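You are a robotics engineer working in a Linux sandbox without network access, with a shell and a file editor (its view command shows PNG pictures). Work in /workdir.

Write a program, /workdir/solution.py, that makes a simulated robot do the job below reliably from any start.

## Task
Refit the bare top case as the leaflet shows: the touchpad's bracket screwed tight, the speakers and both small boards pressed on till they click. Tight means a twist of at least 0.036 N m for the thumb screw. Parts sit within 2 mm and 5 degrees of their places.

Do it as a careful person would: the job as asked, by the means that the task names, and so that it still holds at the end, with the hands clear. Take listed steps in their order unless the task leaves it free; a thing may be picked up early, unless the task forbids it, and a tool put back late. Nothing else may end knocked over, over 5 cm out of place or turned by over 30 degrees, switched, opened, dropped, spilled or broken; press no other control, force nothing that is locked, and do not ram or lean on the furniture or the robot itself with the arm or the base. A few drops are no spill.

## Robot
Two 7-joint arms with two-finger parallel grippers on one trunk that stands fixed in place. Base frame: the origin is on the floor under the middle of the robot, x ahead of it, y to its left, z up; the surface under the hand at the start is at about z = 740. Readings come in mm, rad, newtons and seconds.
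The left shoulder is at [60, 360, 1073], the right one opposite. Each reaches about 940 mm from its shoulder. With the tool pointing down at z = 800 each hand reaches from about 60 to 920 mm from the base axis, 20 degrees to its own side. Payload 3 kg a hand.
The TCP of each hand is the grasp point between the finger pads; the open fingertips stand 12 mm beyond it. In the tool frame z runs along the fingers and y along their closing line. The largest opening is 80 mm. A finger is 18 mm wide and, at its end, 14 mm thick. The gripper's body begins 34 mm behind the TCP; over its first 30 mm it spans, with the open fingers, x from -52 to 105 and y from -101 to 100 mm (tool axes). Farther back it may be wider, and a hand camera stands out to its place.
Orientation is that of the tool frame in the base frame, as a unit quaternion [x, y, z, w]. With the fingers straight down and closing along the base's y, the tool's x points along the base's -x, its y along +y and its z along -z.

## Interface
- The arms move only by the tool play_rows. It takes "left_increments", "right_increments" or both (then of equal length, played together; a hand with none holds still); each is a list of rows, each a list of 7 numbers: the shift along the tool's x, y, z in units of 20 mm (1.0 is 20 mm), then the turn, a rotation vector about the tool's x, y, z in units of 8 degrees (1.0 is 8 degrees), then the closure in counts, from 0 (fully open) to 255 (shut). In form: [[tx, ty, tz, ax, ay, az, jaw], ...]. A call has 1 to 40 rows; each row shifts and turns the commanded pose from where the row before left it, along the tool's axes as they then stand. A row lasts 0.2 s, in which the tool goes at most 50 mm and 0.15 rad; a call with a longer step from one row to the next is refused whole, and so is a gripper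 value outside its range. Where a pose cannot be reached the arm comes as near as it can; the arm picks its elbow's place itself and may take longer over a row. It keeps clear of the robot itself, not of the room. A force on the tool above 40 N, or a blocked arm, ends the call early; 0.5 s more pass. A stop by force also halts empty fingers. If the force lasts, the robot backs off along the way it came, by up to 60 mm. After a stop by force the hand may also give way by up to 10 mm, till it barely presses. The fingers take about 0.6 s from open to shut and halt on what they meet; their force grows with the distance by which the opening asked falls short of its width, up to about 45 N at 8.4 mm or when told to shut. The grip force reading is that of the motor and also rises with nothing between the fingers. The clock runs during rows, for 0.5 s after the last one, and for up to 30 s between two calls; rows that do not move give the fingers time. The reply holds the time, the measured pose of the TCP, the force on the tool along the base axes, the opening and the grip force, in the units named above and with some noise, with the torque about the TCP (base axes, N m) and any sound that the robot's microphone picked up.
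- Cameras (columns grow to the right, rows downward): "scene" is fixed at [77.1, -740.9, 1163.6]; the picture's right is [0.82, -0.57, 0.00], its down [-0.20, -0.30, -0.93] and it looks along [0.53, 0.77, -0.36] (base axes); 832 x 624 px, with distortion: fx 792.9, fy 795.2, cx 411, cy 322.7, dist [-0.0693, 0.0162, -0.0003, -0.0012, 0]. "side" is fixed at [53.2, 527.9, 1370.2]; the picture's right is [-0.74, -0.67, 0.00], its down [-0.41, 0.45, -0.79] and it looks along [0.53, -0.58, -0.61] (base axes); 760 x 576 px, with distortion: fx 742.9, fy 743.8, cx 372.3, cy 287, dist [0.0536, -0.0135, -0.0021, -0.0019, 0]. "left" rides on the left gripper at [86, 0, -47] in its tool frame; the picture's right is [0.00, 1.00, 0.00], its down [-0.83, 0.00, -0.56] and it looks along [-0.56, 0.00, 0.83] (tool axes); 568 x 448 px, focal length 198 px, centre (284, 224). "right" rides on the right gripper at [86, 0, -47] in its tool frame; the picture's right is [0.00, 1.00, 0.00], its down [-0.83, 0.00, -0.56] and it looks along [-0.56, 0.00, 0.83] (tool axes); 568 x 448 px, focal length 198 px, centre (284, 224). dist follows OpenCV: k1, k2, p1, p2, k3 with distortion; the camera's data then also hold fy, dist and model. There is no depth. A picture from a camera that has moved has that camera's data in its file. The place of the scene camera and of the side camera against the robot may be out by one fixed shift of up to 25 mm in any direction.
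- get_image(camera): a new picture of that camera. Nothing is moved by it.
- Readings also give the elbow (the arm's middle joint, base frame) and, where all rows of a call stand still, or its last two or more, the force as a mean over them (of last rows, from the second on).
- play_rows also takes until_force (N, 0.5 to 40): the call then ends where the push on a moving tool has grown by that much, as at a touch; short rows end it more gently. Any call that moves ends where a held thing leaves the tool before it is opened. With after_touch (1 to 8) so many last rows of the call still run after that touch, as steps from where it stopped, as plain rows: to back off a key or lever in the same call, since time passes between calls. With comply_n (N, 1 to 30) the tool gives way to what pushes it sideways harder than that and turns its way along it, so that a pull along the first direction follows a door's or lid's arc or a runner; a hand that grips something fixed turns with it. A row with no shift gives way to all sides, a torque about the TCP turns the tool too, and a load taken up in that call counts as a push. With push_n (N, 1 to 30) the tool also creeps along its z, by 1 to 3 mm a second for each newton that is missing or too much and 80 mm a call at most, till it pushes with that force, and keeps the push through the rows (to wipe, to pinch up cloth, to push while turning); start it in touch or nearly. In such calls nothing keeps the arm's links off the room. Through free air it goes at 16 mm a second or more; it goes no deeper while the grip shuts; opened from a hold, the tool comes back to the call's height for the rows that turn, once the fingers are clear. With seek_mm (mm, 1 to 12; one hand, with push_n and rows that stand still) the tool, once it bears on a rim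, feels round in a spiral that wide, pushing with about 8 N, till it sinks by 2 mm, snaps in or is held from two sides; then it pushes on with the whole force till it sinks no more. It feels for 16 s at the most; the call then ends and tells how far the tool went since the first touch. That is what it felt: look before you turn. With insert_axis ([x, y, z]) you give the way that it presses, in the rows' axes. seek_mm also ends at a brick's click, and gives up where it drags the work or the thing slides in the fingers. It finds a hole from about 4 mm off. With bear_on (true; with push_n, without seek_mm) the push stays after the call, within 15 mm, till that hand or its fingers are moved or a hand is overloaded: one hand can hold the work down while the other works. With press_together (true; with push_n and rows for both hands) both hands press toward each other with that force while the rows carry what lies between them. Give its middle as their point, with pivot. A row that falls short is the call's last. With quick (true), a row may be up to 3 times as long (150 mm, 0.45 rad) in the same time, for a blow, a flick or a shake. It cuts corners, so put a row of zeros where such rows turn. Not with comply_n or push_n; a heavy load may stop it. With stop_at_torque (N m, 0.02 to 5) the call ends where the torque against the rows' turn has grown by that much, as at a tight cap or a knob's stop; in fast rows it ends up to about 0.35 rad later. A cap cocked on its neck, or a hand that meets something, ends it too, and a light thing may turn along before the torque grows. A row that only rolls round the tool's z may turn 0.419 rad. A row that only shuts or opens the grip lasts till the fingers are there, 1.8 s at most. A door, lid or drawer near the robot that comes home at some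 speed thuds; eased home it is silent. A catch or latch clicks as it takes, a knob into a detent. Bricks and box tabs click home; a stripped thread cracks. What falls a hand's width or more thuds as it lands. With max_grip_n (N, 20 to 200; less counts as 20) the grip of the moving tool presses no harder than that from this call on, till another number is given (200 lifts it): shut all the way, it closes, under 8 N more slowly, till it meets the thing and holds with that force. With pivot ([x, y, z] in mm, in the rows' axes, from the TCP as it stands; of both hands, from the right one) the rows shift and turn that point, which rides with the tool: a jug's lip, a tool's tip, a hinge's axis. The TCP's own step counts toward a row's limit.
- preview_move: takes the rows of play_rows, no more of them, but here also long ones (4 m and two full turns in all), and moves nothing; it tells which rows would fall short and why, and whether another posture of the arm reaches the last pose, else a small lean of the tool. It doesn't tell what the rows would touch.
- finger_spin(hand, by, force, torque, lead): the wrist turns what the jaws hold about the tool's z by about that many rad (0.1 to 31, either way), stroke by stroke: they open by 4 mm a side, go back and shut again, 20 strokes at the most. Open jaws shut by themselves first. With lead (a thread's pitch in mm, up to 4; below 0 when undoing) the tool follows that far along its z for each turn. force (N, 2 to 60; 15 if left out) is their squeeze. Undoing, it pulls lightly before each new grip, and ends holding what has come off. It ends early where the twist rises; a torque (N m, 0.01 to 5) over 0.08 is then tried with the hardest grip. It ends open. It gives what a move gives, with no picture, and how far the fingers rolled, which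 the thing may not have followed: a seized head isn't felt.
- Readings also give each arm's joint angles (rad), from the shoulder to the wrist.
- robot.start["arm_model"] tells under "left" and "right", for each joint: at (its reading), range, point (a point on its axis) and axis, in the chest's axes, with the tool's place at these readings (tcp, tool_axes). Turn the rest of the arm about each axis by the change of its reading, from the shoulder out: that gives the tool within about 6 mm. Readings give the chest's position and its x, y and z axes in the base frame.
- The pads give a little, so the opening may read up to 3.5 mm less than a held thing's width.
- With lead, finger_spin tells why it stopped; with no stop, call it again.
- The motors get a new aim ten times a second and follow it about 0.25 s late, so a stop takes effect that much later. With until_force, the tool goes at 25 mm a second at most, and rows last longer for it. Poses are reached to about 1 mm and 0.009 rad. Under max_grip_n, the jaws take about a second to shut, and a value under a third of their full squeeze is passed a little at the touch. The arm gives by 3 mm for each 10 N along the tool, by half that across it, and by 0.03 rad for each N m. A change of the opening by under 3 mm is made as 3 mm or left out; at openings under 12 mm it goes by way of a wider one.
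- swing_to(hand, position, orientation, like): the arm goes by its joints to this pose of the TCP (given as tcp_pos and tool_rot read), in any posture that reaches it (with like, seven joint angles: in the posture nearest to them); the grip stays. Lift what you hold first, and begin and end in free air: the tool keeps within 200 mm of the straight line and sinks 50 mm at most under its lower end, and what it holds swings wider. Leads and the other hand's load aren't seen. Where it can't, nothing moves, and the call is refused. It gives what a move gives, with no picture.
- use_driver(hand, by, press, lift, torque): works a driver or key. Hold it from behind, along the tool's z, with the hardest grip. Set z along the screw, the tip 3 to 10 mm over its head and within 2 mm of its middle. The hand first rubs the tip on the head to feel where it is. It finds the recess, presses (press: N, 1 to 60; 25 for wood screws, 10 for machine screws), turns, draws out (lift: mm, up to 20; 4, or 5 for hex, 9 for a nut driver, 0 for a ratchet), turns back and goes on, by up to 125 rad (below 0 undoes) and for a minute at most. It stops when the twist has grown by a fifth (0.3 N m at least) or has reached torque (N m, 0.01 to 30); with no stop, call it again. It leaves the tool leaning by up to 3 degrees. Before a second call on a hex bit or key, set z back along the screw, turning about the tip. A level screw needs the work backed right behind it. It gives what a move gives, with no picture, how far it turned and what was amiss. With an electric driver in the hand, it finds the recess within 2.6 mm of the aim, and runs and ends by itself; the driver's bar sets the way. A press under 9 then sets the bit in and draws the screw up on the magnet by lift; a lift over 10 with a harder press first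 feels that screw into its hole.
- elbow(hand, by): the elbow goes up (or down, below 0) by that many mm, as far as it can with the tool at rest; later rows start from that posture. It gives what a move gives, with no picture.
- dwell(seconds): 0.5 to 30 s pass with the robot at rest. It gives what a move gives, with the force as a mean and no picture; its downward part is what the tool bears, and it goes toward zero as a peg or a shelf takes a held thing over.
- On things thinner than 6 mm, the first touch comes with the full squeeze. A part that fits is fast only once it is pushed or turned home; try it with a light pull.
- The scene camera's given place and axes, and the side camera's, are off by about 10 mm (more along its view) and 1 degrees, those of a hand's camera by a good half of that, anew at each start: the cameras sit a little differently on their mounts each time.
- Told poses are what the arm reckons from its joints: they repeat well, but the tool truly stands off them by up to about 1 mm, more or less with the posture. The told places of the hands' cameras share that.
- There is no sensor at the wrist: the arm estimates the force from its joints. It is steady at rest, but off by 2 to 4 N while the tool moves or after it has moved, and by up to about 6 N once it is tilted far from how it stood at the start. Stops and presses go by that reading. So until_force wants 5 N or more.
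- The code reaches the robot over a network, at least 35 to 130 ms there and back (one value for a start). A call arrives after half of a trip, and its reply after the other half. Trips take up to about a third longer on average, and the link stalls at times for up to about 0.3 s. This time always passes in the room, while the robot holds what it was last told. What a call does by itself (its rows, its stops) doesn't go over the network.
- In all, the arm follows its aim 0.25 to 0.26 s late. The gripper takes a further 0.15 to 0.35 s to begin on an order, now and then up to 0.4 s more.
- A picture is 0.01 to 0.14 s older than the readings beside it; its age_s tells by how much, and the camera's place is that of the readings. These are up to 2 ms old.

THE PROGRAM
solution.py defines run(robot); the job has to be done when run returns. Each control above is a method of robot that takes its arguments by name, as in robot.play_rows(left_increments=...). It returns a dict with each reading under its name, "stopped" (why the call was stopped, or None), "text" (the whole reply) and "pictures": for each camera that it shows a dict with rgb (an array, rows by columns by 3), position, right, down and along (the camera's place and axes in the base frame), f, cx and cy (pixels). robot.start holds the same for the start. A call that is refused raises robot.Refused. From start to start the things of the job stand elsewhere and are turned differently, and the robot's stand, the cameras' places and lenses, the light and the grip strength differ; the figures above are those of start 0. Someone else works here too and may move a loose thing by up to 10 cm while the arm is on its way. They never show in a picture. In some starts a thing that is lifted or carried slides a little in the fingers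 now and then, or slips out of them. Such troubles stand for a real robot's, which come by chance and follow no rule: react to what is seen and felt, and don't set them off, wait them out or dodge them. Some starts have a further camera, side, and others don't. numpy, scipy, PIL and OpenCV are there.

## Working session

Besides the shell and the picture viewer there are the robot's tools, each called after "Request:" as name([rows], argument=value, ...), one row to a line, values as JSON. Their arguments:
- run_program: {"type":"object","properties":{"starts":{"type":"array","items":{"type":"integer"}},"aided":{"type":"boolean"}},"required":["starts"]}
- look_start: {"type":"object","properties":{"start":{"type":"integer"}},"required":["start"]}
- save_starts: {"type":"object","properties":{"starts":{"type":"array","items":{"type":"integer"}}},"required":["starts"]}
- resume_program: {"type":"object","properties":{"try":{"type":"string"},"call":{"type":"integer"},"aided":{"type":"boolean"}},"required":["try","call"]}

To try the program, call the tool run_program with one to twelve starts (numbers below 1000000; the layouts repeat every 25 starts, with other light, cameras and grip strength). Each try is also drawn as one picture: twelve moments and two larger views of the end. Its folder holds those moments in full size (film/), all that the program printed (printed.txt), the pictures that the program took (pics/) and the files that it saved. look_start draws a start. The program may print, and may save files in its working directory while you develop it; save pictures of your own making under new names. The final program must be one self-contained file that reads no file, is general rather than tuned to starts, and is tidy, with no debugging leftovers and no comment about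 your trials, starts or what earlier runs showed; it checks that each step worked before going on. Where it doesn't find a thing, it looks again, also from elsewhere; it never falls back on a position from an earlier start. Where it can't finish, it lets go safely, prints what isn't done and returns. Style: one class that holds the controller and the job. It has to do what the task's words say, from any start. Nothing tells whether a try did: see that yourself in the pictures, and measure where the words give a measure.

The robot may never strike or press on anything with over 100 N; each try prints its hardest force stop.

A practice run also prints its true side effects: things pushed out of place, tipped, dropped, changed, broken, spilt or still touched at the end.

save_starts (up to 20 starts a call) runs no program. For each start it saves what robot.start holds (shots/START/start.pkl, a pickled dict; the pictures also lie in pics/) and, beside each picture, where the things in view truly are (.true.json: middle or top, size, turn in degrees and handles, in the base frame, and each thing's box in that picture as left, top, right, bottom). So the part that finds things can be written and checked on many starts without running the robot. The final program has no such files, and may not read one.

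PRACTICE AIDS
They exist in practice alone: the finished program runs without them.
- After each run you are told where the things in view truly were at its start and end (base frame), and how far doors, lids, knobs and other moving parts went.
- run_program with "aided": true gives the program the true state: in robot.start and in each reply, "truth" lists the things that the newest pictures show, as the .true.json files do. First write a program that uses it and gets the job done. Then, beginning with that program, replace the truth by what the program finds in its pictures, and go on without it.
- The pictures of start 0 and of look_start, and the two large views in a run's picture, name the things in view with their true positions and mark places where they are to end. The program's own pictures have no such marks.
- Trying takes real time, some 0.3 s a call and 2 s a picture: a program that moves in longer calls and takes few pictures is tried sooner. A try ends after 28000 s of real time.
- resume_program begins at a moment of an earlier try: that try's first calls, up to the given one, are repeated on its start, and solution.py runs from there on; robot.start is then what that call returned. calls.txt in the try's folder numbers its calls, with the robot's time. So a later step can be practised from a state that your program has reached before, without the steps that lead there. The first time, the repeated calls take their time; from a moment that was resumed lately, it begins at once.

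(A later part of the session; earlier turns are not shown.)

Request:
run_program(starts=[1,4,8,10,11,15,18,21], aided=true)

```text
start 1: the program ran to its end; ended at 48 s after 47 calls; force stops 0; side effects: none; picture: runs/007_start1/film.png
truly, at the start (base frame, mm): touchpad middle [719.0, -48.0, 761.0], turned 51.0 degrees; steel bracket middle [630.0, 220.0, 760.0], turned -93.0 degrees; keyboard support bar middle [570.0, -305.0, 760.0], turned -88.0 degrees; thumb screw middle [610.0, 3.0, 753.0], turned 179.0 degrees; thumb screw middle [611.0, -62.0, 754.0], turned 34.0 degrees; thumb screw middle [656.0, -189.0, 754.0], turned -43.0 degrees; thumb screw middle [756.0, -396.0, 754.0], turned 71.0 degrees; speaker middle [540.0, 170.0, 761.0], turned -82.0 degrees; speaker middle [540.0, 270.0, 761.0], turned -96.0 degrees; power button board middle [665.0, -245.0, 761.0], turned -90.0 degrees; port board middle [665.0, -335.0, 760.0], turned -90.0 degrees; blue job board middle [640.0, -30.0, 766.0], turned -90.0 degrees; bare top case middle [675.0, -30.0, 754.0], turned -90.0 degrees
truly, at the end (base frame, mm): touchpad middle [719.0, -48.0, 761.0], turned 51.0 degrees; steel bracket middle [630.0, 220.0, 760.0], turned -93.0 degrees; keyboard support bar middle [570.0, -305.0, 760.0], turned -88.0 degrees; thumb screw middle [631.0, -22.0, 753.0], turned -171.0 degrees; thumb screw middle [611.0, -62.0, 754.0], turned 34.0 degrees; thumb screw middle [656.0, -189.0, 754.0], turned -43.0 degrees; thumb screw middle [756.0, -396.0, 754.0], turned 71.0 degrees; speaker middle [540.0, 170.0, 761.0], turned -82.0 degrees; speaker middle [540.0, 270.0, 761.0], turned -96.0 degrees; power button board middle [665.0, -245.0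, 761.0], turned -90.0 degrees; port board middle [665.0, -335.0, 760.0], turned -90.0 degrees; blue job board middle [640.0, -30.0, 766.0], turned -90.0 degrees; bare top case middle [675.0, -30.0, 754.0], turned -90.0 degrees; top case leaflet middle [993.0, -30.0, 873.0], turned -98.0 degrees; data lead middle [677.0, -600.0, 743.0]
-0.042, 0.764, 0.024] 18.5 None
right [ 714. -172.  794.] rel yaw -45 stretch 596 err [ 0.3 -0.6 -1. ] [-0.   0.1 -0. ] [0.239, 0.782, 0.044, 1.656, -0.045, 0.705, 0.026] 19.6 None
right [ 656. -189.  794.] rel yaw -45 stretch 537 err [-0.1  0.2 -1. ] [ 0.  -0.1 -0. ] [0.234, 0.637, 0.045, 1.932, -0.047, 0.572, 0.031] 20.9 None
right [ 772. -359.  834.] rel yaw 22 stretch 624 err [ 0.7 -0.6 -0.1] [ 0.2 -0.   0.3] [-0.157, 0.806, 0.195, 1.504, -0.183, 0.85, -1.073] 23.2 None
right [ 772. -359.  794.] rel yaw 22 stretch 628 err [ 0.5  0.2 -0.2] [ 0.2 -0.   0.1] [-0.148, 0.88, 0.183, 1.485, -0.195, 0.794, -1.066] 24.4 None
right [ 756. -396.  794.] rel yaw 25 stretch 613 err [ 0.7  0.  -0.3] [ 0.2 -0.   0.1] [-0.206, 0.836, 0.182, 1.567, -0.192, 0.754, -1.115] 25.7 None
right [ 756. -396.  854.] rel yaw 25 stretch 609 err [ 0.4 -0.1 -0.8] [ 0.2 -0.   0.1] [-0.22, 0.728, 0.199, 1.59, -0.175, 0.841, -1.126] 26.9 None
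left [616. -10. 884.] rel yaw 79 stretch 628 err [0.5 0.8 0.2] [ 0.  -0.1  0.1] [0.436, 0.709, 0.147, 1.489, 0.047, 1.173, 0.538] 30.8 None
right [ 400. -430.  980.] rel yaw -13 stretch 283 err [ 1.   0.2 -0.7] [0.1 0.1 0.1] [-0.311, -0.489, 0.117, 2.815, 0.075, 0.817, -0.611] 30.8 None
left [625. -30. 827.] rel yaw 80 stretch 600 err [0.9 0.  0.1] [-0.1  0.1  0.1] [0.536, 0.735, 0.079, 1.637, -0.073, 0.773, 0.648] 33.0 None
left [625. -30. 827.] rel yaw 20 stretch 600 err [ 0.5  0.  -0.3] [-0.1  0.1 -0.3] [0.368, 0.757, 0.274, 1.634, -0.262, 0.789, -0.297] 35.4 None
left [625. -30. 827.] rel yaw -40 stretch 600 err [0.5 0.4 0. ] [ 0.   0.  -0.3] [0.213, 0.799, 0.459, 1.623, -0.447, 0.826, -1.241] 37.8 None
left [625.  20. 802.] rel yaw -14 stretch 552 err [0.9 0.1 0. ] [-0.1 -0.2  0. ] [0.024, 0.768, 0.503, 1.861, -0.211, 0.483, -1.005] 39.6 None
left [711. -87. 821.] rel yaw -22 stretch 703 err [ 0.1 -0.9 -0.3] [0.  0.  0.1] [0.428, 1.182, 0.353, 0.876, -0.36, 1.133, -1.049] 41.2 None
left [719. -48. 821.] rel yaw -25 stretch 689 err [ 0.1 -0.4  0.3] [-0.1 -0.1  0.2] [0.347, 1.093, 0.354, 1.049, -0.361, 1.054, -1.073] 42.6 None
left [660. -30. 793.] rel yaw 45 stretch 632 err [ 0.1 -0.6  0. ] [ 0.   0.  -0.1] [0.452, 0.89, 0.154, 1.463, -0.166, 0.801, 0.087] 45.5 None
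left [610.   3. 793.] rel yaw 45 stretch 572 err [ 1.  -0.1  0.6] [-0.  -0.1 -0. ] [0.428, 0.728, 0.157, 1.77, -0.171, 0.654, 0.105] 46.7 None
left [610.   3. 853.] rel yaw 45 stretch 568 err [ 0.4 -0.2  0.2] [ 0.  0. -0.] [0.414, 0.611, 0.176, 1.792, -0.148, 0.75, 0.091] 47.9 None

start 4: the program ran to its end; ended at 53 s after 49 calls; force stops 0; side effects: none; picture: runs/007_start4/film.png
truly, at the start (base frame, mm): touchpad middle [811.0, 261.0, 760.0], turned -72.0 degrees; steel bracket middle [730.0, 220.0, 760.0], turned -93.0 degrees; keyboard support bar middle [670.0, -305.0, 760.0], turned -88.0 degrees; thumb screw middle [815.0, -284.0, 754.0], turned 150.0 degrees; thumb screw middle [585.0, -76.0, 754.0], turned -3.0 degrees; thumb screw middle [874.0, -428.0, 745.0], turned -173.0 degrees; thumb screw middle [815.0, -332.0, 754.0], turned -115.0 degrees; speaker middle [640.0, 170.0, 761.0], turned -82.0 degrees; speaker middle [640.0, 270.0, 761.0], turned -96.0 degrees; power button board middle [765.0, -245.0, 761.0], turned -90.0 degrees; port board middle [765.0, -335.0, 760.0], turned -90.0 degrees; blue job board middle [740.0, -30.0, 766.0], turned -90.0 degrees; bare top case middle [775.0, -30.0, 754.0], turned -90.0 degrees
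truly, at the end (base frame, mm): touchpad middle [811.0, 261.0, 760.0], turned -72.0 degrees; steel bracket middle [730.0, 220.0, 760.0], turned -93.0 degrees; keyboard support bar middle [670.0, -305.0, 760.0], turned -88.0 degrees; thumb screw middle [815.0, -284.0, 754.0], turned 150.0 degrees; thumb screw middle [585.0, -76.0, 754.0], turned -3.0 degrees; thumb screw middle [874.0, -428.0, 745.0], turned -173.0 degrees; thumb screw middle [815.0, -332.0, 754.0], turned -115.0 degrees; speaker middle [640.0, 170.0, 761.0], turned -82.0 degrees; speaker middle [640.0, 270.0, 761.0], turned -96.0 degrees; power button board middle [765.0, -245.0, 761.0], turned -90.0 degrees; port board middle [765.0, -335.0, 760.0], turned -90.0 degrees; test drive middle [865.0, 460.0, 794.0], turned -90.0 degrees; flash module middle [970.0, 460.0, 761.0], turned -90.0 degrees; graphics card middle [883.0, 515.0, 775.0], turned 0.0 degrees; bare top case middle [775.0, -30.0, 754.0], turned -90.0 degrees; power module middle [970.0, 520.0, 763.0], turned -90.0 degrees
] 22.5 None
right [585. -76. 794.] rel yaw -45 stretch 514 err [ 0.6 -0.4  0.1] [-0.1  0.1  0.3] [0.353, 0.593, 0.138, 2.019, -0.154, 0.541, 0.099] 23.9 None
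right [ 846. -388.  825.] rel yaw 22 stretch 700 err [ 0.5 -0.4 -0.4] [ 0.  -0.3  0.3] [-0.143, 1.127, 0.201, 0.934, -0.204, 1.093, -1.105] 27.1 None
right [ 846. -388.  785.] rel yaw 22 stretch 703 err [ 0.2 -0.6  0.7] [ 0.  -0.3  0.1] [-0.136, 1.204, 0.194, 0.897, -0.208, 1.052, -1.105] 28.3 None
right [ 844. -426.  785.] rel yaw 25 stretch 704 err [ 0.8 -0.5  0. ] [ 0.  -0.3  0.1] [-0.182, 1.21, 0.19, 0.888, -0.202, 1.056, -1.155] 29.7 None
right [ 827. -294.  794.] rel yaw 22 stretch 686 err [ 0.  -0.2 -0.4] [-0.3 -0.2 -0.1] [-0.047, 1.096, 0.216, 1.082, -0.236, 0.983, -1.072] 31.7 None
right [ 815. -332.  794.] rel yaw 25 stretch 671 err [ 0.3 -0.5  0.3] [-0.2 -0.1 -0.1] [-0.108, 1.03, 0.215, 1.206, -0.236, 0.927, -1.11] 33.1 None
right [ 815. -332.  854.] rel yaw 25 stretch 668 err [ 0.1 -0.3  0.4] [-0.3 -0.2 -0.1] [-0.117, 0.927, 0.229, 1.232, -0.222, 1.004, -1.115] 34.5 None
left [716. -10. 884.] rel yaw 74 stretch 715 err [-0.5  0.4 -1. ] [0.  0.1 0. ] [0.408, 1.154, 0.18, 0.695, -0.038, 1.532, 0.506] 38.1 None
right [ 400. -430.  980.] rel yaw -13 stretch 283 err [ 0.2 -0.3 -0.1] [ 0.2 -0.2 -0.1] [-0.342, -0.497, 0.15, 2.82, 0.101, 0.813, -0.628] 38.1 None
left [725. -30. 827.] rel yaw 75 stretch 684 err [-0.2 -0.1  0. ] [ 0.   0.3 -0.1] [0.454, 1.033, 0.124, 1.091, -0.122, 1.028, 0.579] 39.7 None
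left [725. -30. 827.] rel yaw 15 stretch 684 err [-0.5 -0.5 -0.1] [0.2 0.1 0.2] [0.36, 1.052, 0.283, 1.086, -0.288, 1.044, -0.393] 42.3 None
left [725. -30. 827.] rel yaw -45 stretch 684 err [-0.2 -0.1  0. ] [ 0.2 -0.   0.1] [0.269, 1.079, 0.436, 1.087, -0.445, 1.061, -1.379] 44.9 None
left [725.  20. 802.] rel yaw -18 stretch 641 err [ 0.   0.5 -0.1] [-0.1 -0.  -0. ] [0.061, 0.995, 0.485, 1.407, -0.232, 0.723, -1.079] 46.9 None
left [820. 222. 860.] rel yaw -22 stretch 684 err [-0.8  0.1 -0.4] [ 0.1 -0.1  0. ] [-0.002, 1.0, 0.297, 1.1, -0.283, 1.079, -1.054] 49.2 None
left [820. 222. 820.] rel yaw -22 stretch 686 err [-0.7 -0.7 -0.1] [ 0.1 -0.1  0. ] [0.007, 1.063, 0.284, 1.086, -0.291, 1.026, -1.051] 50.5 None
left [811. 261. 820.] rel yaw -25 stretch 671 err [-0.5 -0.1 -0.1] [-0.1 -0.1  0. ] [-0.059, 0.998, 0.283, 1.21, -0.288, 0.97, -1.089] 52.0 None
left [811. 261. 880.] rel yaw -25 stretch 670 err [-0.9  0.7 -0.3] [ 0.1 -0.1  0.1] [-0.091, 0.908, 0.33, 1.222, -0.298, 1.056, -1.086] 53.4 None

start 8: the program ran to its end; ended at 48 s after 48 calls; force stops 0; side effects: none; picture: runs/007_start8/film.png
truly, at the start (base frame, mm): touchpad middle [715.0, 205.0, 760.0], turned 64.0 degrees; steel bracket middle [580.0, 270.0, 760.0], turned -93.0 degrees; keyboard support bar middle [520.0, -255.0, 760.0], turned -88.0 degrees; thumb screw middle [620.0, 133.0, 759.0], turned 73.0 degrees; thumb screw middle [510.0, 47.0, 754.0], turned -15.0 degrees; thumb screw middle [432.0, -284.0, 754.0], turned 41.0 degrees; thumb screw middle [565.0, -381.0, 745.0], turned 0.0 degrees; speaker middle [490.0, 220.0, 761.0], turned -82.0 degrees; speaker middle [490.0, 320.0, 761.0], turned -96.0 degrees; power button board middle [615.0, -195.0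, 760.0], turned -90.0 degrees; port board middle [615.0, -285.0, 760.0], turned -90.0 degrees; blue job board middle [590.0, 20.0, 766.0], turned -90.0 degrees; bare top case middle [625.0, 20.0, 754.0], turned -90.0 degrees; test drive middle [715.0, 510.0, 794.0], turned -90.0 degrees; top case leaflet middle [901.0, -59.0, 873.0], turned -92.0 degrees
truly, at the end (base frame, mm): touchpad middle [715.0, 205.0, 760.0], turned 64.0 degrees; steel bracket middle [580.0, 270.0, 760.0], turned -93.0 degrees; keyboard support bar middle [520.0, -255.0, 760.0], turned -88.0 degrees; thumb screw middle [620.0, 133.0, 759.0], turned 73.0 degrees; thumb screw middle [510.0, 47.0, 754.0], turned -15.0 degrees; thumb screw middle [432.0, -284.0, 754.0], turned 41.0 degrees; thumb screw middle [565.0, -381.0, 745.0], turned 0.0 degrees; speaker middle [490.0, 220.0, 761.0], turned -82.0 degrees; speaker middle [490.0, 320.0, 761.0], turned -96.0 degrees; power button board middle [615.0, -195.0, 760.0], turned -90.0 degrees; port board middle [615.0, -285.0, 760.0], turned -90.0 degrees; bare top case middle [625.0, 20.0, 754.0], turned -90.0 degrees; blue job board middle [590.0, 20.0, 766.0], turned -90.0 degrees; top case leaflet middle [901.0, -59.0, 873.0], turned -92.0 degrees; data lead middle [627.0, -550.0, 743.0]; test drive middle [715.0, 510.0, 794.0], turned -90.0 degrees
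0.024, 0.258, 0.009] 19.9 None
right [ 432. -284.  794.] rel yaw -45 stretch 300 err [ 0.5 -0.1 -0.9] [ 0.2 -0.1  0.4] [0.161, 0.211, 0.033, 2.765, -0.023, 0.162, 0.009] 21.1 None
right [ 625. -383.  825.] rel yaw -45 stretch 479 err [ 0.5 -0.2 -0.8] [0.  0.3 0.1] [0.005, 0.456, -0.045, 2.154, 0.04, 0.539, -0.03] 23.2 None
right [ 625. -383.  785.] rel yaw -45 stretch 484 err [ 0.8  0.1 -0.5] [0.  0.2 0.1] [0.002, 0.548, -0.04, 2.135, 0.045, 0.463, -0.033] 24.4 None
right [ 565. -381.  785.] rel yaw -45 stretch 425 err [ 0.9  0.1 -0.9] [-0.  -0.1  0.2] [0.003, 0.44, -0.038, 2.353, 0.047, 0.347, -0.035] 25.6 None
right [ 565. -381.  845.] rel yaw -45 stretch 418 err [ 0.2 -0.4 -0.6] [0.  0.  0.2] [0.012, 0.283, -0.051, 2.379, 0.03, 0.482, -0.024] 26.9 None
left [566.  40. 884.] rel yaw 77 stretch 560 err [-0.2 -0.3 -0.1] [ 0.2  0.2 -0.1] [0.314, 0.518, 0.241, 1.827, 0.014, 1.04, 0.527] 29.7 None
right [ 400. -430.  980.] rel yaw -13 stretch 283 err [ 0.6 -0.5 -1.1] [ 0.2 -0.3  0. ] [-0.08, -0.494, -0.136, 2.822, -0.086, 0.806, -0.49] 29.7 None
left [575.  20. 827.] rel yaw 78 stretch 531 err [-0.3 -0.5 -0.4] [-0.2  0.2  0.1] [0.422, 0.567, 0.164, 1.955, -0.141, 0.63, 0.677] 31.1 None
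left [575.  20. 827.] rel yaw 18 stretch 531 err [ 0.  -0.4 -0.3] [ 0.1  0.1 -0. ] [0.239, 0.597, 0.353, 1.946, -0.323, 0.656, -0.253] 33.7 None
left [575.  20. 827.] rel yaw -42 stretch 531 err [ 0.  -0.6 -0.6] [ 0.1 -0.1  0. ] [0.065, 0.648, 0.538, 1.934, -0.506, 0.696, -1.185] 36.2 None
left [575.  70. 802.] rel yaw -16 stretch 486 err [ 0.3 -0.2 -0.3] [ 0.  -0.2  0. ] [-0.134, 0.651, 0.581, 2.129, -0.262, 0.365, -0.998] 38.0 None
left [720. 165. 860.] rel yaw -22 stretch 600 err [ 0.   0.3 -0.8] [-0.2  0.2 -0.2] [-0.049, 0.724, 0.396, 1.63, -0.34, 0.857, -0.974] 39.9 None
left [720. 165. 820.] rel yaw -22 stretch 602 err [ 0.4 -0.5  0.3] [-0.2 -0.  -0.2] [-0.03, 0.792, 0.37, 1.62, -0.367, 0.798, -0.96] 41.0 None
left [715. 205. 820.] rel yaw -25 stretch 587 err [ 0.5  0.1 -0.5] [-0.2 -0.  -0.2] [-0.094, 0.754, 0.368, 1.693, -0.361, 0.761, -1.011] 42.3 None
left [676. 110. 799.] rel yaw 45 stretch 580 err [ 0.4 -0.4 -0.7] [0.  0.  0.1] [0.232, 0.738, 0.166, 1.733, -0.178, 0.684, 0.11] 45.0 None
left [620. 133. 799.] rel yaw 45 stretch 521 err [ 0.1  0.1 -0.6] [-0.  -0.1 -0.1] [0.211, 0.6, 0.169, 1.995, -0.182, 0.557, 0.12] 46.2 None
left [620. 133. 859.] rel yaw 45 stretch 516 err [ 0.4 -0.5 -1. ] [ 0.   0.  -0.1] [0.192, 0.476, 0.197, 2.012, -0.145, 0.665, 0.096] 47.5 None

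start 10: the program ran to its end; ended at 55 s after 50 calls; force stops 0; side effects: none; picture: runs/007_start10/film.png
truly, at the start (base frame, mm): touchpad middle [695.0, -5.0, 762.0], turned 62.0 degrees; steel bracket middle [630.0, 320.0, 760.0], turned -93.0 degrees; keyboard support bar middle [570.0, -205.0, 760.0], turned -88.0 degrees; thumb screw middle [821.0, -167.0, 745.0], turned 70.0 degrees; thumb screw middle [458.0, -159.0, 745.0], turned 86.0 degrees; thumb screw middle [838.0, -240.0, 745.0], turned -89.0 degrees; thumb screw middle [523.0, -207.0, 754.0], turned 35.0 degrees; speaker middle [540.0, 270.0, 761.0], turned -82.0 degrees; speaker middle [540.0, 370.0, 761.0], turned -96.0 degrees; power button board middle [665.0, -145.0, 760.0], turned -90.0 degrees; port board middle [665.0, -235.0, 760.0], turned -90.0 degrees; bare top case middle [675.0, 70.0, 754.0], turned -90.0 degrees; blue job board middle [640.0, 70.0, 766.0], turned -90.0 degrees; data lead middle [677.0, -500.0, 743.0]; top case leaflet middle [970.0, 178.0, 873.0], turned -82.0 degrees; data plug middle [810.0, -471.0, 745.0], turned -90.0 degrees
truly, at the end (base frame, mm): touchpad middle [695.0, -5.0, 762.0], turned 62.0 degrees; steel bracket middle [630.0, 320.0, 760.0], turned -93.0 degrees; keyboard support bar middle [570.0, -205.0, 760.0], turned -88.0 degrees; thumb screw middle [821.0, -167.0, 745.0], turned 70.0 degrees; thumb screw middle [458.0, -159.0, 745.0], turned 86.0 degrees; thumb screw middle [838.0, -240.0, 745.0], turned -89.0 degrees; thumb screw middle [523.0, -207.0, 754.0], turned 35.0 degrees; speaker middle [540.0, 270.0, 761.0], turned -82.0 degrees; speaker middle [540.0, 370.0, 761.0], turned -96.0 degrees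; power button board middle [665.0, -145.0, 760.0], turned -90.0 degrees; port board middle [665.0, -235.0, 760.0], turned -90.0 degrees; bare top case middle [675.0, 70.0, 754.0], turned -90.0 degrees; blue job board middle [640.0, 70.0, 766.0], turned -90.0 degrees; top case leaflet middle [970.0, 178.0, 873.0], turned -82.0 degrees; data lead middle [677.0, -500.0, 743.0]; power lead middle [676.0, -625.0, 743.0]
 2.543, -0.253, 0.257, 0.192] 25.1 None
right [ 831. -203.  825.] rel yaw 22 stretch 700 err [-0.3  1.5 -0.6] [0.3 0.1 0.1] [0.033, 1.15, 0.321, 0.922, -0.319, 1.114, -1.061] 27.8 None
right [ 831. -203.  785.] rel yaw 22 stretch 703 err [-0.3  1.  -1.1] [ 0.2  0.1 -0.1] [0.045, 1.227, 0.307, 0.883, -0.325, 1.07, -1.063] 29.1 None
right [ 838. -240.  785.] rel yaw 25 stretch 704 err [-0.2  1.  -1.1] [ 0.3 -0.  -0.1] [0.0, 1.227, 0.304, 0.881, -0.319, 1.072, -1.112] 30.4 None
right [ 580. -188.  834.] rel yaw -45 stretch 461 err [-0.5  0.3 -0.9] [0.2 0.  0.2] [0.124, 0.401, 0.187, 2.227, -0.138, 0.522, 0.093] 33.1 None
right [ 580. -188.  794.] rel yaw -45 stretch 465 err [-0.2  1.  -1.1] [0.2 0.  0.1] [0.145, 0.499, 0.159, 2.208, -0.169, 0.445, 0.115] 34.3 None
right [ 523. -207.  794.] rel yaw -45 stretch 406 err [ 0.5  0.7 -0.2] [ 0.2 -0.1  0.1] [0.133, 0.389, 0.161, 2.417, -0.171, 0.34, 0.12] 35.6 None
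right [ 523. -207.  854.] rel yaw -45 stretch 400 err [-0.4  0.5 -0.9] [ 0.2 -0.1  0.1] [0.093, 0.227, 0.215, 2.442, -0.096, 0.478, 0.066] 36.9 None
left [616.  90. 884.] rel yaw 71 stretch 582 err [0.9 0.3 0.5] [-0.1  0.1 -0.2] [0.248, 0.572, 0.201, 1.724, 0.0, 1.093, 0.428] 39.9 None
right [ 400. -430.  980.] rel yaw -13 stretch 283 err [ 0.   0.2 -0.7] [ 0.  -0.1 -0.2] [-0.19, -0.492, -0.014, 2.822, -0.009, 0.812, -0.543] 39.9 None
left [625.  70. 827.] rel yaw 72 stretch 548 err [ 0.5 -0.3 -0.2] [0.  0.5 0. ] [0.34, 0.611, 0.14, 1.873, -0.124, 0.674, 0.552] 41.4 None
left [625.  70. 827.] rel yaw 12 stretch 548 err [ 0.3 -0.1 -0.1] [ 0.1 -0.1 -0. ] [0.161, 0.634, 0.328, 1.873, -0.309, 0.684, -0.375] 43.9 None
left [625.  70. 827.] rel yaw -48 stretch 548 err [ 0.2 -0.4  0.3] [0.3 0.  0.1] [-0.009, 0.682, 0.513, 1.859, -0.49, 0.73, -1.311] 47.1 None
left [625. 120. 802.] rel yaw -22 stretch 513 err [-0.1 -0.2 -0.4] [-0.  -0.1  0. ] [-0.211, 0.696, 0.567, 2.025, -0.227, 0.447, -1.136] 49.1 None
left [688. -44. 862.] rel yaw -22 stretch 659 err [-0.4  0.5 -0.6] [0.1 0.4 0.1] [0.276, 0.923, 0.426, 1.278, -0.391, 1.03, -0.986] 51.0 None
left [688. -44. 822.] rel yaw -22 stretch 661 err [-0.5 -0.1 -0.8] [0.  0.3 0.1] [0.29, 0.986, 0.407, 1.267, -0.407, 0.972, -0.979] 52.2 None
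left [695.  -5. 822.] rel yaw -25 stretch 646 err [ 0.   0.7 -0.5] [0.  0.3 0.2] [0.22, 0.934, 0.407, 1.365, -0.403, 0.929, -1.019] 53.5 None
left [695.  -5. 882.] rel yaw -25 stretch 645 err [-0.1  0.4 -0.3] [0.  0.3 0.2] [0.204, 0.838, 0.433, 1.375, -0.372, 1.014, -1.033] 54.8 None

start 11: the program ran to its end; ended at 48 s after 47 calls; force stops 0; side effects: none; picture: runs/007_start11/film.png
truly, at the start (base frame, mm): touchpad middle [799.0, -62.0, 757.0], turned 100.0 degrees; steel bracket middle [630.0, 170.0, 760.0], turned -93.0 degrees; keyboard support bar middle [570.0, -355.0, 760.0], turned -88.0 degrees; thumb screw middle [780.0, -328.0, 754.0], turned -144.0 degrees; thumb screw middle [627.0, -265.0, 754.0], turned -13.0 degrees; thumb screw middle [678.0, -194.0, 759.0], turned -110.0 degrees; thumb screw middle [646.0, -479.0, 746.0], turned -20.0 degrees; speaker middle [540.0, 120.0, 761.0], turned -82.0 degrees; speaker middle [540.0, 220.0, 761.0], turned -96.0 degrees; power button board middle [665.0, -295.0, 761.0], turned -90.0 degrees; port board middle [665.0, -385.0, 760.0], turned -90.0 degrees; blue job board middle [640.0, -80.0, 766.0], turned -90.0 degrees; bare top case middle [675.0, -80.0, 754.0], turned -90.0 degrees; data lead middle [677.0, -650.0, 743.0]
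truly, at the end (base frame, mm): touchpad middle [799.0, -62.0, 757.0], turned 100.0 degrees; steel bracket middle [630.0, 170.0, 760.0], turned -93.0 degrees; keyboard support bar middle [570.0, -355.0, 760.0], turned -88.0 degrees; thumb screw middle [780.0, -328.0, 754.0], turned -144.0 degrees; thumb screw middle [627.0, -265.0, 754.0], turned -13.0 degrees; thumb screw middle [678.0, -194.0, 759.0], turned -110.0 degrees; thumb screw middle [646.0, -479.0, 746.0], turned -20.0 degrees; speaker middle [540.0, 120.0, 761.0], turned -82.0 degrees; speaker middle [540.0, 220.0, 761.0], turned -96.0 degrees; power button board middle [665.0, -295.0, 761.0], turned -90.0 degrees; port board middle [665.0, -385.0, 760.0], turned -90.0 degrees; bare top case middle [675.0, -80.0, 754.0], turned -90.0 degrees; blue job board middle [640.0, -80.0, 766.0], turned -90.0 degrees; top case leaflet middle [961.0, -135.0, 873.0], turned -92.0 degrees; data lead middle [677.0, -650.0, 743.0]
1.065] 17.8 None
right [ 686. -255.  794.] rel yaw -45 stretch 552 err [-0.9 -0.5 -0.7] [ 0.  -0.2  0. ] [0.056, 0.672, 0.112, 1.873, -0.124, 0.6, 0.08] 20.4 None
right [ 627. -265.  794.] rel yaw -45 stretch 492 err [-0.8 -0.5 -0.4] [ 0.  -0.2  0.1] [0.044, 0.545, 0.113, 2.115, -0.126, 0.483, 0.086] 21.7 None
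right [ 736. -178.  799.] rel yaw -45 stretch 616 err [-0.8  0.2 -0.4] [-0.2  0.1  0. ] [0.152, 0.827, 0.133, 1.559, -0.145, 0.77, 0.084] 23.4 None
right [ 678. -194.  799.] rel yaw -45 stretch 556 err [-0.9 -0.3 -0.2] [-0.2 -0.  -0.1] [0.134, 0.674, 0.133, 1.85, -0.148, 0.627, 0.096] 24.7 None
right [ 705. -491.  826.] rel yaw -45 stretch 571 err [-0.5  0.  -0.5] [ 0.2 -0.   0.2] [-0.204, 0.658, 0.005, 1.782, 0.0, 0.702, -0.005] 27.7 None
right [ 705. -491.  786.] rel yaw -45 stretch 576 err [-0.2 -0.1 -0.4] [ 0.2 -0.   0.2] [-0.204, 0.74, 0.003, 1.761, 0.0, 0.641, -0.007] 29.6 None
right [ 646. -479.  786.] rel yaw -45 stretch 516 err [-1.  -0.8 -0.6] [ 0.1 -0.1  0.2] [-0.206, 0.606, 0.003, 2.021, 0.002, 0.513, -0.009] 30.8 None
right [ 646. -479.  846.] rel yaw -45 stretch 510 err [-0.4 -0.6 -0.5] [ 0.1 -0.1  0.2] [-0.204, 0.476, 0.002, 2.042, 0.003, 0.623, -0.009] 32.1 None
left [616. -60. 884.] rel yaw 82 stretch 655 err [-0.7  0.1 -0.7] [ 0.2  0.2 -0.1] [0.532, 0.803, 0.11, 1.323, 0.075, 1.239, 0.583] 35.5 None
right [ 400. -430.  980.] rel yaw -13 stretch 283 err [-0.6 -0.5 -0.8] [ 0.2 -0.2  0.2] [-0.237, -0.496, 0.033, 2.824, 0.026, 0.81, -0.578] 35.5 None
left [625. -80. 827.] rel yaw 83 stretch 629 err [-0.5 -1.1 -0.3] [0.  0.1 0. ] [0.632, 0.82, 0.038, 1.48, -0.037, 0.843, 0.684] 36.9 None
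left [625. -80. 827.] rel yaw 23 stretch 629 err [-0.5 -0.8 -0.6] [ 0.   0.  -0.3] [0.478, 0.836, 0.232, 1.478, -0.229, 0.852, -0.265] 39.3 None
left [625. -80. 827.] rel yaw -37 stretch 629 err [ 0.4 -0.3 -0.1] [-0.1 -0.1 -0.1] [0.335, 0.874, 0.415, 1.47, -0.412, 0.883, -1.215] 41.8 None
left [625. -30. 802.] rel yaw -10 stretch 576 err [ 0.2 -0.5 -0.1] [ 0.1 -0.2  0. ] [0.155, 0.812, 0.454, 1.752, -0.188, 0.515, -0.953] 43.6 None
left [727. -64. 817.] rel yaw -22 stretch 704 err [-1.  -2.  -0.2] [ 0.   0.2 -0.1] [0.414, 1.19, 0.314, 0.862, -0.321, 1.131, -1.066] 45.2 None
left [747. -32. 817.] rel yaw -25 stretch 705 err [-0.5 -0.6 -0.2] [0.  0.2 0.1] [0.367, 1.189, 0.311, 0.862, -0.318, 1.129, -1.114] 46.4 None
left [747. -32. 877.] rel yaw -25 stretch 703 err [-0.3 -0.6 -0.7] [0.  0.2 0.1] [0.36, 1.094, 0.321, 0.881, -0.305, 1.206, -1.117] 47.7 None

start 15: the program ran to its end; ended at 53 s after 49 calls; force stops 0; side effects: none; picture: runs/007_start15/film.png
truly, at the start (base frame, mm): touchpad middle [767.0, 241.0, 763.0], turned -86.0 degrees; steel bracket middle [680.0, 370.0, 760.0], turned -93.0 degrees; keyboard support bar middle [620.0, -155.0, 760.0], turned -88.0 degrees; thumb screw middle [624.0, -261.0, 754.0], turned 140.0 degrees; thumb screw middle [623.0, 119.0, 753.0], turned -84.0 degrees; thumb screw middle [650.0, -221.0, 754.0], turned 12.0 degrees; thumb screw middle [553.0, -52.0, 754.0], turned 5.0 degrees; speaker middle [590.0, 320.0, 761.0], turned -82.0 degrees; speaker middle [590.0, 420.0, 761.0], turned -96.0 degrees; power button board middle [715.0, -94.0, 761.0], turned -90.0 degrees; port board middle [715.0, -185.0, 760.0], turned -90.0 degrees; blue job board middle [690.0, 120.0, 766.0], turned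 -90.0 degrees; bare top case middle [725.0, 120.0, 754.0], turned -90.0 degrees
truly, at the end (base frame, mm): touchpad middle [767.0, 241.0, 763.0], turned -86.0 degrees; steel bracket middle [680.0, 370.0, 760.0], turned -93.0 degrees; keyboard support bar middle [620.0, -155.0, 760.0], turned -88.0 degrees; thumb screw middle [624.0, -261.0, 754.0], turned 140.0 degrees; thumb screw middle [623.0, 119.0, 753.0], turned -84.0 degrees; thumb screw middle [650.0, -221.0, 754.0], turned 12.0 degrees; thumb screw middle [553.0, -52.0, 754.0], turned 5.0 degrees; speaker middle [590.0, 320.0, 761.0], turned -82.0 degrees; speaker middle [590.0, 420.0, 761.0], turned -96.0 degrees; power button board middle [715.0, -94.0, 761.0], turned -90.0 degrees; port board middle [715.0, -185.0, 760.0], turned -90.0 degrees; bare top case middle [725.0, 120.0, 754.0], turned -90.0 degrees; blue job board middle [690.0, 120.0, 766.0], turned -90.0 degrees; top case leaflet middle [1004.0, 188.0, 873.0], turned -87.0 degrees; test drive middle [815.0, 610.0, 794.0], turned -90.0 degrees; data lead middle [727.0, -450.0, 743.0]
0.384, 0.948, -0.998] 23.8 None
right [623. 119. 793.] rel yaw 25 stretch 655 err [ 0.3  0.  -0.9] [-0.3 -0.2 -0. ] [0.452, 1.0, 0.349, 1.307, -0.384, 0.899, -1.033] 25.1 None
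right [ 708. -207.  834.] rel yaw -45 stretch 579 err [-0.  -0.6 -0.5] [0.  0.  0.2] [0.206, 0.665, 0.026, 1.744, -0.024, 0.731, 0.01] 28.5 None
right [ 708. -207.  794.] rel yaw -45 stretch 583 err [ 0.2 -0.6 -0.5] [0.1 0.  0.2] [0.208, 0.744, 0.024, 1.726, -0.026, 0.672, 0.012] 29.7 None
right [ 650. -221.  794.] rel yaw -45 stretch 523 err [ 0.  -0.2 -0.6] [ 0.1 -0.2  0.1] [0.204, 0.606, 0.026, 1.99, -0.026, 0.543, 0.016] 30.9 None
right [604. -20. 834.] rel yaw -45 stretch 554 err [ 0.2  0.4 -0.9] [-0.1 -0.1 -0.1] [0.44, 0.609, 0.126, 1.855, -0.119, 0.684, 0.079] 32.8 None
right [604. -20. 794.] rel yaw -45 stretch 558 err [ 0.2 -0.5 -1. ] [-0.1 -0.1 -0.2] [0.445, 0.689, 0.117, 1.838, -0.131, 0.62, 0.086] 33.9 None
right [553. -52. 794.] rel yaw -45 stretch 499 err [ 0.4 -1.1 -0.9] [ 0.1 -0.2 -0.2] [0.431, 0.559, 0.119, 2.087, -0.134, 0.497, 0.096] 35.2 None
right [553. -52. 854.] rel yaw -45 stretch 493 err [-0.4 -0.6  0.1] [-0.1 -0.1 -0.2] [0.412, 0.426, 0.143, 2.108, -0.106, 0.613, 0.075] 36.4 None
left [666. 140. 884.] rel yaw 65 stretch 611 err [-0.2 -1.   0.7] [0.  0.2 0.1] [0.173, 0.654, 0.19, 1.583, -0.031, 1.164, 0.354] 40.0 None
right [ 400. -430.  980.] rel yaw -13 stretch 283 err [ 0.5 -0.6 -1.2] [ 0.2 -0.2  0. ] [-0.038, -0.497, -0.18, 2.82, -0.115, 0.812, -0.468] 40.0 None
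left [675. 120. 827.] rel yaw 66 stretch 573 err [-0.3 -1.2  0.5] [0.  0.  0.1] [0.246, 0.667, 0.138, 1.768, -0.131, 0.716, 0.457] 41.6 None
left [675. 120. 827.] rel yaw 6 stretch 573 err [-0.7 -1.1  0.1] [-0.1 -0.1 -0. ] [0.073, 0.695, 0.33, 1.765, -0.314, 0.733, -0.482] 44.0 None
left [675. 120. 827.] rel yaw -54 stretch 573 err [-0.1 -0.8  0.6] [ 0.   0.  -0.1] [-0.089, 0.745, 0.513, 1.749, -0.494, 0.778, -1.426] 46.5 None
left [675. 170. 802.] rel yaw -28 stretch 547 err [ 0.  -0.7  1. ] [ 0.2  0.  -0. ] [-0.278, 0.764, 0.56, 1.881, -0.23, 0.553, -1.236] 48.3 None
left [774. 202. 823.] rel yaw -22 stretch 645 err [-0.1 -1.8  0.6] [ 0.   0.  -0.1] [-0.03, 0.911, 0.333, 1.379, -0.333, 0.908, -1.0] 49.8 None
left [767. 241. 823.] rel yaw -25 stretch 630 err [ 0.5 -1.3  0.3] [ 0.  -0.2 -0.1] [-0.093, 0.862, 0.33, 1.468, -0.332, 0.864, -1.045] 51.2 None
left [767. 241. 883.] rel yaw -25 stretch 629 err [ 0.  -0.8  0.9] [ 0.  -0.2 -0.1] [-0.131, 0.77, 0.384, 1.475, -0.326, 0.958, -1.047] 52.6 None

start 18: the program ran to its end; ended at 54 s after 49 calls; force stops 0; side effects: none; picture: runs/007_start18/film.png
truly, at the start (base frame, mm): touchpad middle [688.0, 306.0, 755.0], turned -1.0 degrees; steel bracket middle [580.0, 270.0, 760.0], turned -93.0 degrees; keyboard support bar middle [520.0, -255.0, 760.0], turned -88.0 degrees; thumb screw middle [493.0, -8.0, 754.0], turned -151.0 degrees; thumb screw middle [580.0, -368.0, 754.0], turned 99.0 degrees; thumb screw middle [767.0, -244.0, 744.0], turned 92.0 degrees; thumb screw middle [549.0, -95.0, 757.0], turned 59.0 degrees; speaker middle [490.0, 220.0, 761.0], turned -82.0 degrees; speaker middle [490.0, 320.0, 761.0], turned -96.0 degrees; power button board middle [615.0, -195.0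, 761.0], turned -90.0 degrees; port board middle [615.0, -285.0, 760.0], turned -90.0 degrees; blue job board middle [590.0, 20.0, 766.0], turned -90.0 degrees; bare top case middle [625.0, 20.0, 754.0], turned -90.0 degrees; top case leaflet middle [930.0, 105.0, 873.0], turned -100.0 degrees
truly, at the end (base frame, mm): touchpad middle [688.0, 306.0, 755.0], turned -1.0 degrees; steel bracket middle [580.0, 270.0, 760.0], turned -93.0 degrees; keyboard support bar middle [520.0, -255.0, 760.0], turned -88.0 degrees; thumb screw middle [493.0, -8.0, 754.0], turned -151.0 degrees; thumb screw middle [580.0, -368.0, 754.0], turned 99.0 degrees; thumb screw middle [767.0, -244.0, 744.0], turned 92.0 degrees; thumb screw middle [549.0, -95.0, 757.0], turned 59.0 degrees; speaker middle [490.0, 220.0, 761.0], turned -82.0 degrees; speaker middle [490.0, 320.0, 761.0], turned -96.0 degrees; power button board middle [615.0, -195.0, 761.0], turned -90.0 degrees; port board middle [615.0, -285.0, 760.0], turned -90.0 degrees; test drive middle [715.0, 510.0, 794.0], turned -90.0 degrees; flash module middle [820.0, 510.0, 761.0], turned -90.0 degrees; graphics card middle [733.0, 565.0, 775.0], turned 0.0 degrees; fan screw middle [875.0, 488.0, 758.0], turned -90.0 degrees; top case leaflet middle [930.0, 105.0, 873.0], turned -100.0 degrees
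044, 0.393, -0.031] 22.6 None
right [ 774. -205.  824.] rel yaw 22 stretch 644 err [-0.1  0.2 -0.5] [-0.  -0.2  0.4] [0.026, 0.892, 0.248, 1.388, -0.25, 0.892, -1.047] 25.7 None
right [ 774. -205.  784.] rel yaw 22 stretch 648 err [ 0.5 -0.  -0.2] [-0.1 -0.1  0.1] [0.037, 0.967, 0.234, 1.361, -0.26, 0.841, -1.042] 26.9 None
right [ 767. -244.  784.] rel yaw 25 stretch 634 err [0.2 0.1 0. ] [ 0.1 -0.2  0.1] [-0.024, 0.918, 0.232, 1.454, -0.258, 0.798, -1.086] 28.2 None
right [602. -66. 837.] rel yaw -45 stretch 529 err [ 0.2  0.1 -0.2] [-0.2 -0.1  0. ] [0.374, 0.541, 0.126, 1.962, -0.112, 0.644, 0.073] 30.6 None
right [602. -66. 797.] rel yaw -45 stretch 533 err [0.3 0.  0.2] [-0.1  0.1  0.3] [0.382, 0.627, 0.115, 1.944, -0.126, 0.579, 0.08] 31.8 None
right [549. -95. 797.] rel yaw -45 stretch 473 err [0.7 0.2 0.6] [-0.1 -0.1  0.1] [0.368, 0.501, 0.117, 2.18, -0.129, 0.464, 0.089] 33.1 None
right [549. -95. 857.] rel yaw -45 stretch 468 err [ 0.3 -0.1 -0.3] [-0.1 -0.   0.1] [0.349, 0.365, 0.145, 2.199, -0.096, 0.583, 0.065] 34.5 None
left [566.  40. 884.] rel yaw 77 stretch 560 err [-0.   0.8 -0. ] [-0.1  0.1 -0.2] [0.363, 0.508, 0.183, 1.834, 0.054, 1.033, 0.497] 38.0 None
right [ 400. -430.  980.] rel yaw -13 stretch 283 err [ 2.1 -1.4  0.1] [-0.   0.2  0.2] [-0.052, -0.489, -0.164, 2.81, -0.108, 0.82, -0.475] 38.0 None
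left [575.  20. 827.] rel yaw 78 stretch 531 err [-0.3  0.   0.3] [0.1 0.  0. ] [0.478, 0.56, 0.106, 1.958, -0.101, 0.628, 0.651] 40.3 None
left [575.  20. 827.] rel yaw 18 stretch 531 err [0.  0.5 0.1] [ 0.1 -0.1  0.1] [0.286, 0.585, 0.302, 1.951, -0.279, 0.646, -0.279] 42.9 None
left [575.  20. 827.] rel yaw -42 stretch 531 err [-0.2 -0.2 -0.1] [ 0.1 -0.1 -0.3] [0.105, 0.632, 0.494, 1.941, -0.463, 0.682, -1.216] 45.4 None
left [575.  70. 802.] rel yaw -16 stretch 486 err [-0.1  0.5  0.2] [-0.   0.1  0.2] [-0.101, 0.635, 0.552, 2.133, -0.197, 0.365, -1.042] 47.3 None
left [698. 267. 855.] rel yaw -22 stretch 557 err [-0.   0.1 -0.4] [-0.1  0.1  0. ] [-0.159, 0.602, 0.326, 1.836, -0.267, 0.749, -0.997] 49.6 None
left [698. 267. 815.] rel yaw -22 stretch 559 err [ 0.2  0.  -0.3] [-0.1  0.1 -0.1] [-0.14, 0.677, 0.3, 1.824, -0.295, 0.684, -0.979] 50.8 None
left [688. 306. 815.] rel yaw -25 stretch 545 err [-0.1 -0.1  0.2] [-0.2 -0.  -0.1] [-0.202, 0.641, 0.297, 1.89, -0.29, 0.651, -1.038] 52.2 None
left [688. 306. 875.] rel yaw -25 stretch 542 err [-0.1  0.1  0. ] [-0.2 -0.  -0.1] [-0.23, 0.524, 0.335, 1.904, -0.241, 0.752, -1.068] 53.5 None

start 21: the program ran to its end; ended at 49 s after 49 calls; force stops 0; side effects: none; picture: runs/007_start21/film.png
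truly, at the start (base frame, mm): touchpad middle [691.0, -23.0, 762.0], turned -138.0 degrees; steel bracket middle [580.0, 220.0, 760.0], turned -93.0 degrees; keyboard support bar middle [520.0, -305.0, 760.0], turned -88.0 degrees; thumb screw middle [393.0, -185.0, 746.0], turned -147.0 degrees; thumb screw middle [425.0, -324.0, 754.0], turned 33.0 degrees; thumb screw middle [682.0, -228.0, 754.0], turned 106.0 degrees; thumb screw middle [635.0, -380.0, 754.0], turned 122.0 degrees; speaker middle [490.0, 170.0, 761.0], turned -82.0 degrees; speaker middle [490.0, 270.0, 761.0], turned -96.0 degrees; power button board middle [615.0, -245.0, 760.0], turned -90.0 degrees; port board middle [615.0, -335.0, 760.0], turned -90.0 degrees; blue job board middle [590.0, -30.0, 766.0], turned -90.0 degrees; bare top case middle [625.0, -30.0, 754.0], turned -90.0 degrees; data lead middle [627.0, -600.0, 743.0]; top case leaflet middle [899.0, 96.0, 873.0], turned -93.0 degrees; data plug middle [760.0, -571.0, 745.0], turned -90.0 degrees
truly, at the end (base frame, mm): touchpad middle [691.0, -23.0, 762.0], turned -138.0 degrees; steel bracket middle [580.0, 220.0, 760.0], turned -93.0 degrees; keyboard support bar middle [520.0, -305.0, 760.0], turned -88.0 degrees; thumb screw middle [398.0, -215.0, 746.0], turned -152.0 degrees; thumb screw middle [425.0, -324.0, 754.0], turned 33.0 degrees; thumb screw middle [682.0, -228.0, 754.0], turned 106.0 degrees; thumb screw middle [635.0, -380.0, 754.0], turned 122.0 degrees; speaker middle [490.0, 170.0, 761.0], turned -82.0 degrees; speaker middle [490.0, 270.0, 761.0], turned -96.0 degrees; power button board middle [615.0, -245.0, 760.0], turned -90.0 degrees; port board middle [615.0, -335.0, 760.0], turned -90.0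 degrees; bare top case middle [625.0, -30.0, 754.0], turned -90.0 degrees; blue job board middle [590.0, -30.0, 766.0], turned -90.0 degrees; top case leaflet middle [899.0, 96.0, 873.0], turned -93.0 degrees; data lead middle [627.0, -600.0, 743.0]; power lead middle [626.0, -725.0, 743.0]
2.616, -0.075, 0.243, 0.054] 20.3 None
right [ 425. -324.  794.] rel yaw -45 stretch 288 err [ 0.1  0.5 -0.6] [ 0.1 -0.2  0.1] [0.005, 0.19, 0.073, 2.805, -0.077, 0.145, 0.056] 21.6 None
right [ 688. -188.  834.] rel yaw 22 stretch 564 err [ 0.6  0.8 -0.7] [0.  0.2 0.2] [-0.065, 0.667, 0.361, 1.801, -0.33, 0.737, -0.96] 24.7 None
right [ 688. -188.  794.] rel yaw 22 stretch 567 err [ 0.1  0.9 -1. ] [ 0.   0.2 -0. ] [-0.042, 0.747, 0.332, 1.782, -0.358, 0.675, -0.941] 25.8 None
right [ 682. -228.  794.] rel yaw 25 stretch 553 err [0.3 0.5 0. ] [ 0.1  0.1 -0. ] [-0.108, 0.709, 0.328, 1.85, -0.356, 0.642, -0.997] 27.1 None
right [ 695. -382.  834.] rel yaw -45 stretch 548 err [ 0.2  0.9 -0.8] [ 0.3  0.2 -0.1] [-0.077, 0.592, 0.044, 1.878, -0.031, 0.675, 0.021] 30.3 None
right [ 695. -382.  794.] rel yaw -45 stretch 552 err [ 0.   0.6 -0.2] [0.2 0.1 0. ] [-0.073, 0.67, 0.04, 1.864, -0.037, 0.611, 0.021] 31.4 None
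right [ 635. -380.  794.] rel yaw -45 stretch 493 err [0.3 0.8 0.5] [ 0.2 -0.   0. ] [-0.077, 0.543, 0.04, 2.108, -0.035, 0.49, 0.023] 32.6 None
right [ 635. -380.  854.] rel yaw -45 stretch 487 err [-0.1  0.8  0. ] [0.2 0.1 0. ] [-0.08, 0.41, 0.047, 2.128, -0.026, 0.606, 0.017] 33.9 None
left [566. -10. 884.] rel yaw 81 stretch 586 err [-0.4 -0.5 -0.4] [-0.   0.2 -0.2] [0.449, 0.583, 0.168, 1.709, 0.063, 1.079, 0.56] 36.8 None
right [ 400. -430.  980.] rel yaw -13 stretch 283 err [0.6 0.6 0. ] [ 0.   0.  -0.1] [-0.175, -0.492, -0.028, 2.819, -0.019, 0.815, -0.534] 36.8 None
left [575. -30. 827.] rel yaw 82 stretch 559 err [-0.2 -0.8 -0.4] [-0.1  0.2  0. ] [0.562, 0.632, 0.093, 1.831, -0.08, 0.684, 0.7] 38.2 None
left [575. -30. 827.] rel yaw 22 stretch 559 err [0.4 0.2 0. ] [ 0.1  0.2 -0.3] [0.379, 0.654, 0.286, 1.822, -0.269, 0.707, -0.236] 40.7 None
left [575. -30. 827.] rel yaw -38 stretch 559 err [ 0.2  0.3 -0.5] [0.2 0.1 0.1] [0.208, 0.7, 0.475, 1.812, -0.452, 0.744, -1.166] 43.1 None
left [575.  20. 802.] rel yaw -12 stretch 509 err [ 0.   0.2 -0.2] [0.  0.2 0.1] [0.017, 0.681, 0.52, 2.04, -0.209, 0.389, -0.958] 44.9 None
left [683. -62. 822.] rel yaw -22 stretch 666 err [-0.2  0.1 -0.4] [-0.  -0.2  0.1] [0.346, 0.995, 0.365, 1.236, -0.372, 0.974, -0.998] 46.6 None
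left [691. -23. 822.] rel yaw -25 stretch 652 err [-0.1 -0.1 -0.7] [0.  0.  0.1] [0.279, 0.942, 0.365, 1.335, -0.368, 0.93, -1.038] 47.9 None
left [691. -23. 882.] rel yaw -25 stretch 650 err [-0.3  0.4 -0.2] [0.1 0.1 0.1] [0.264, 0.846, 0.389, 1.346, -0.34, 1.018, -1.051] 49.1 None
```

```bash
ls /workdir/runs; du -sh /workdir/runs; df -h /workdir
```

```text
002_start1
004_start25
005_start25
006_start25
007_start1
007_start10
007_start11
007_start15
007_start18
007_start21
007_start4
007_start8
363M	/workdir/runs
Filesystem      Size  Used Avail Use% Mounted on
/dev/vda        252G  2.0G   80G   3% /
```

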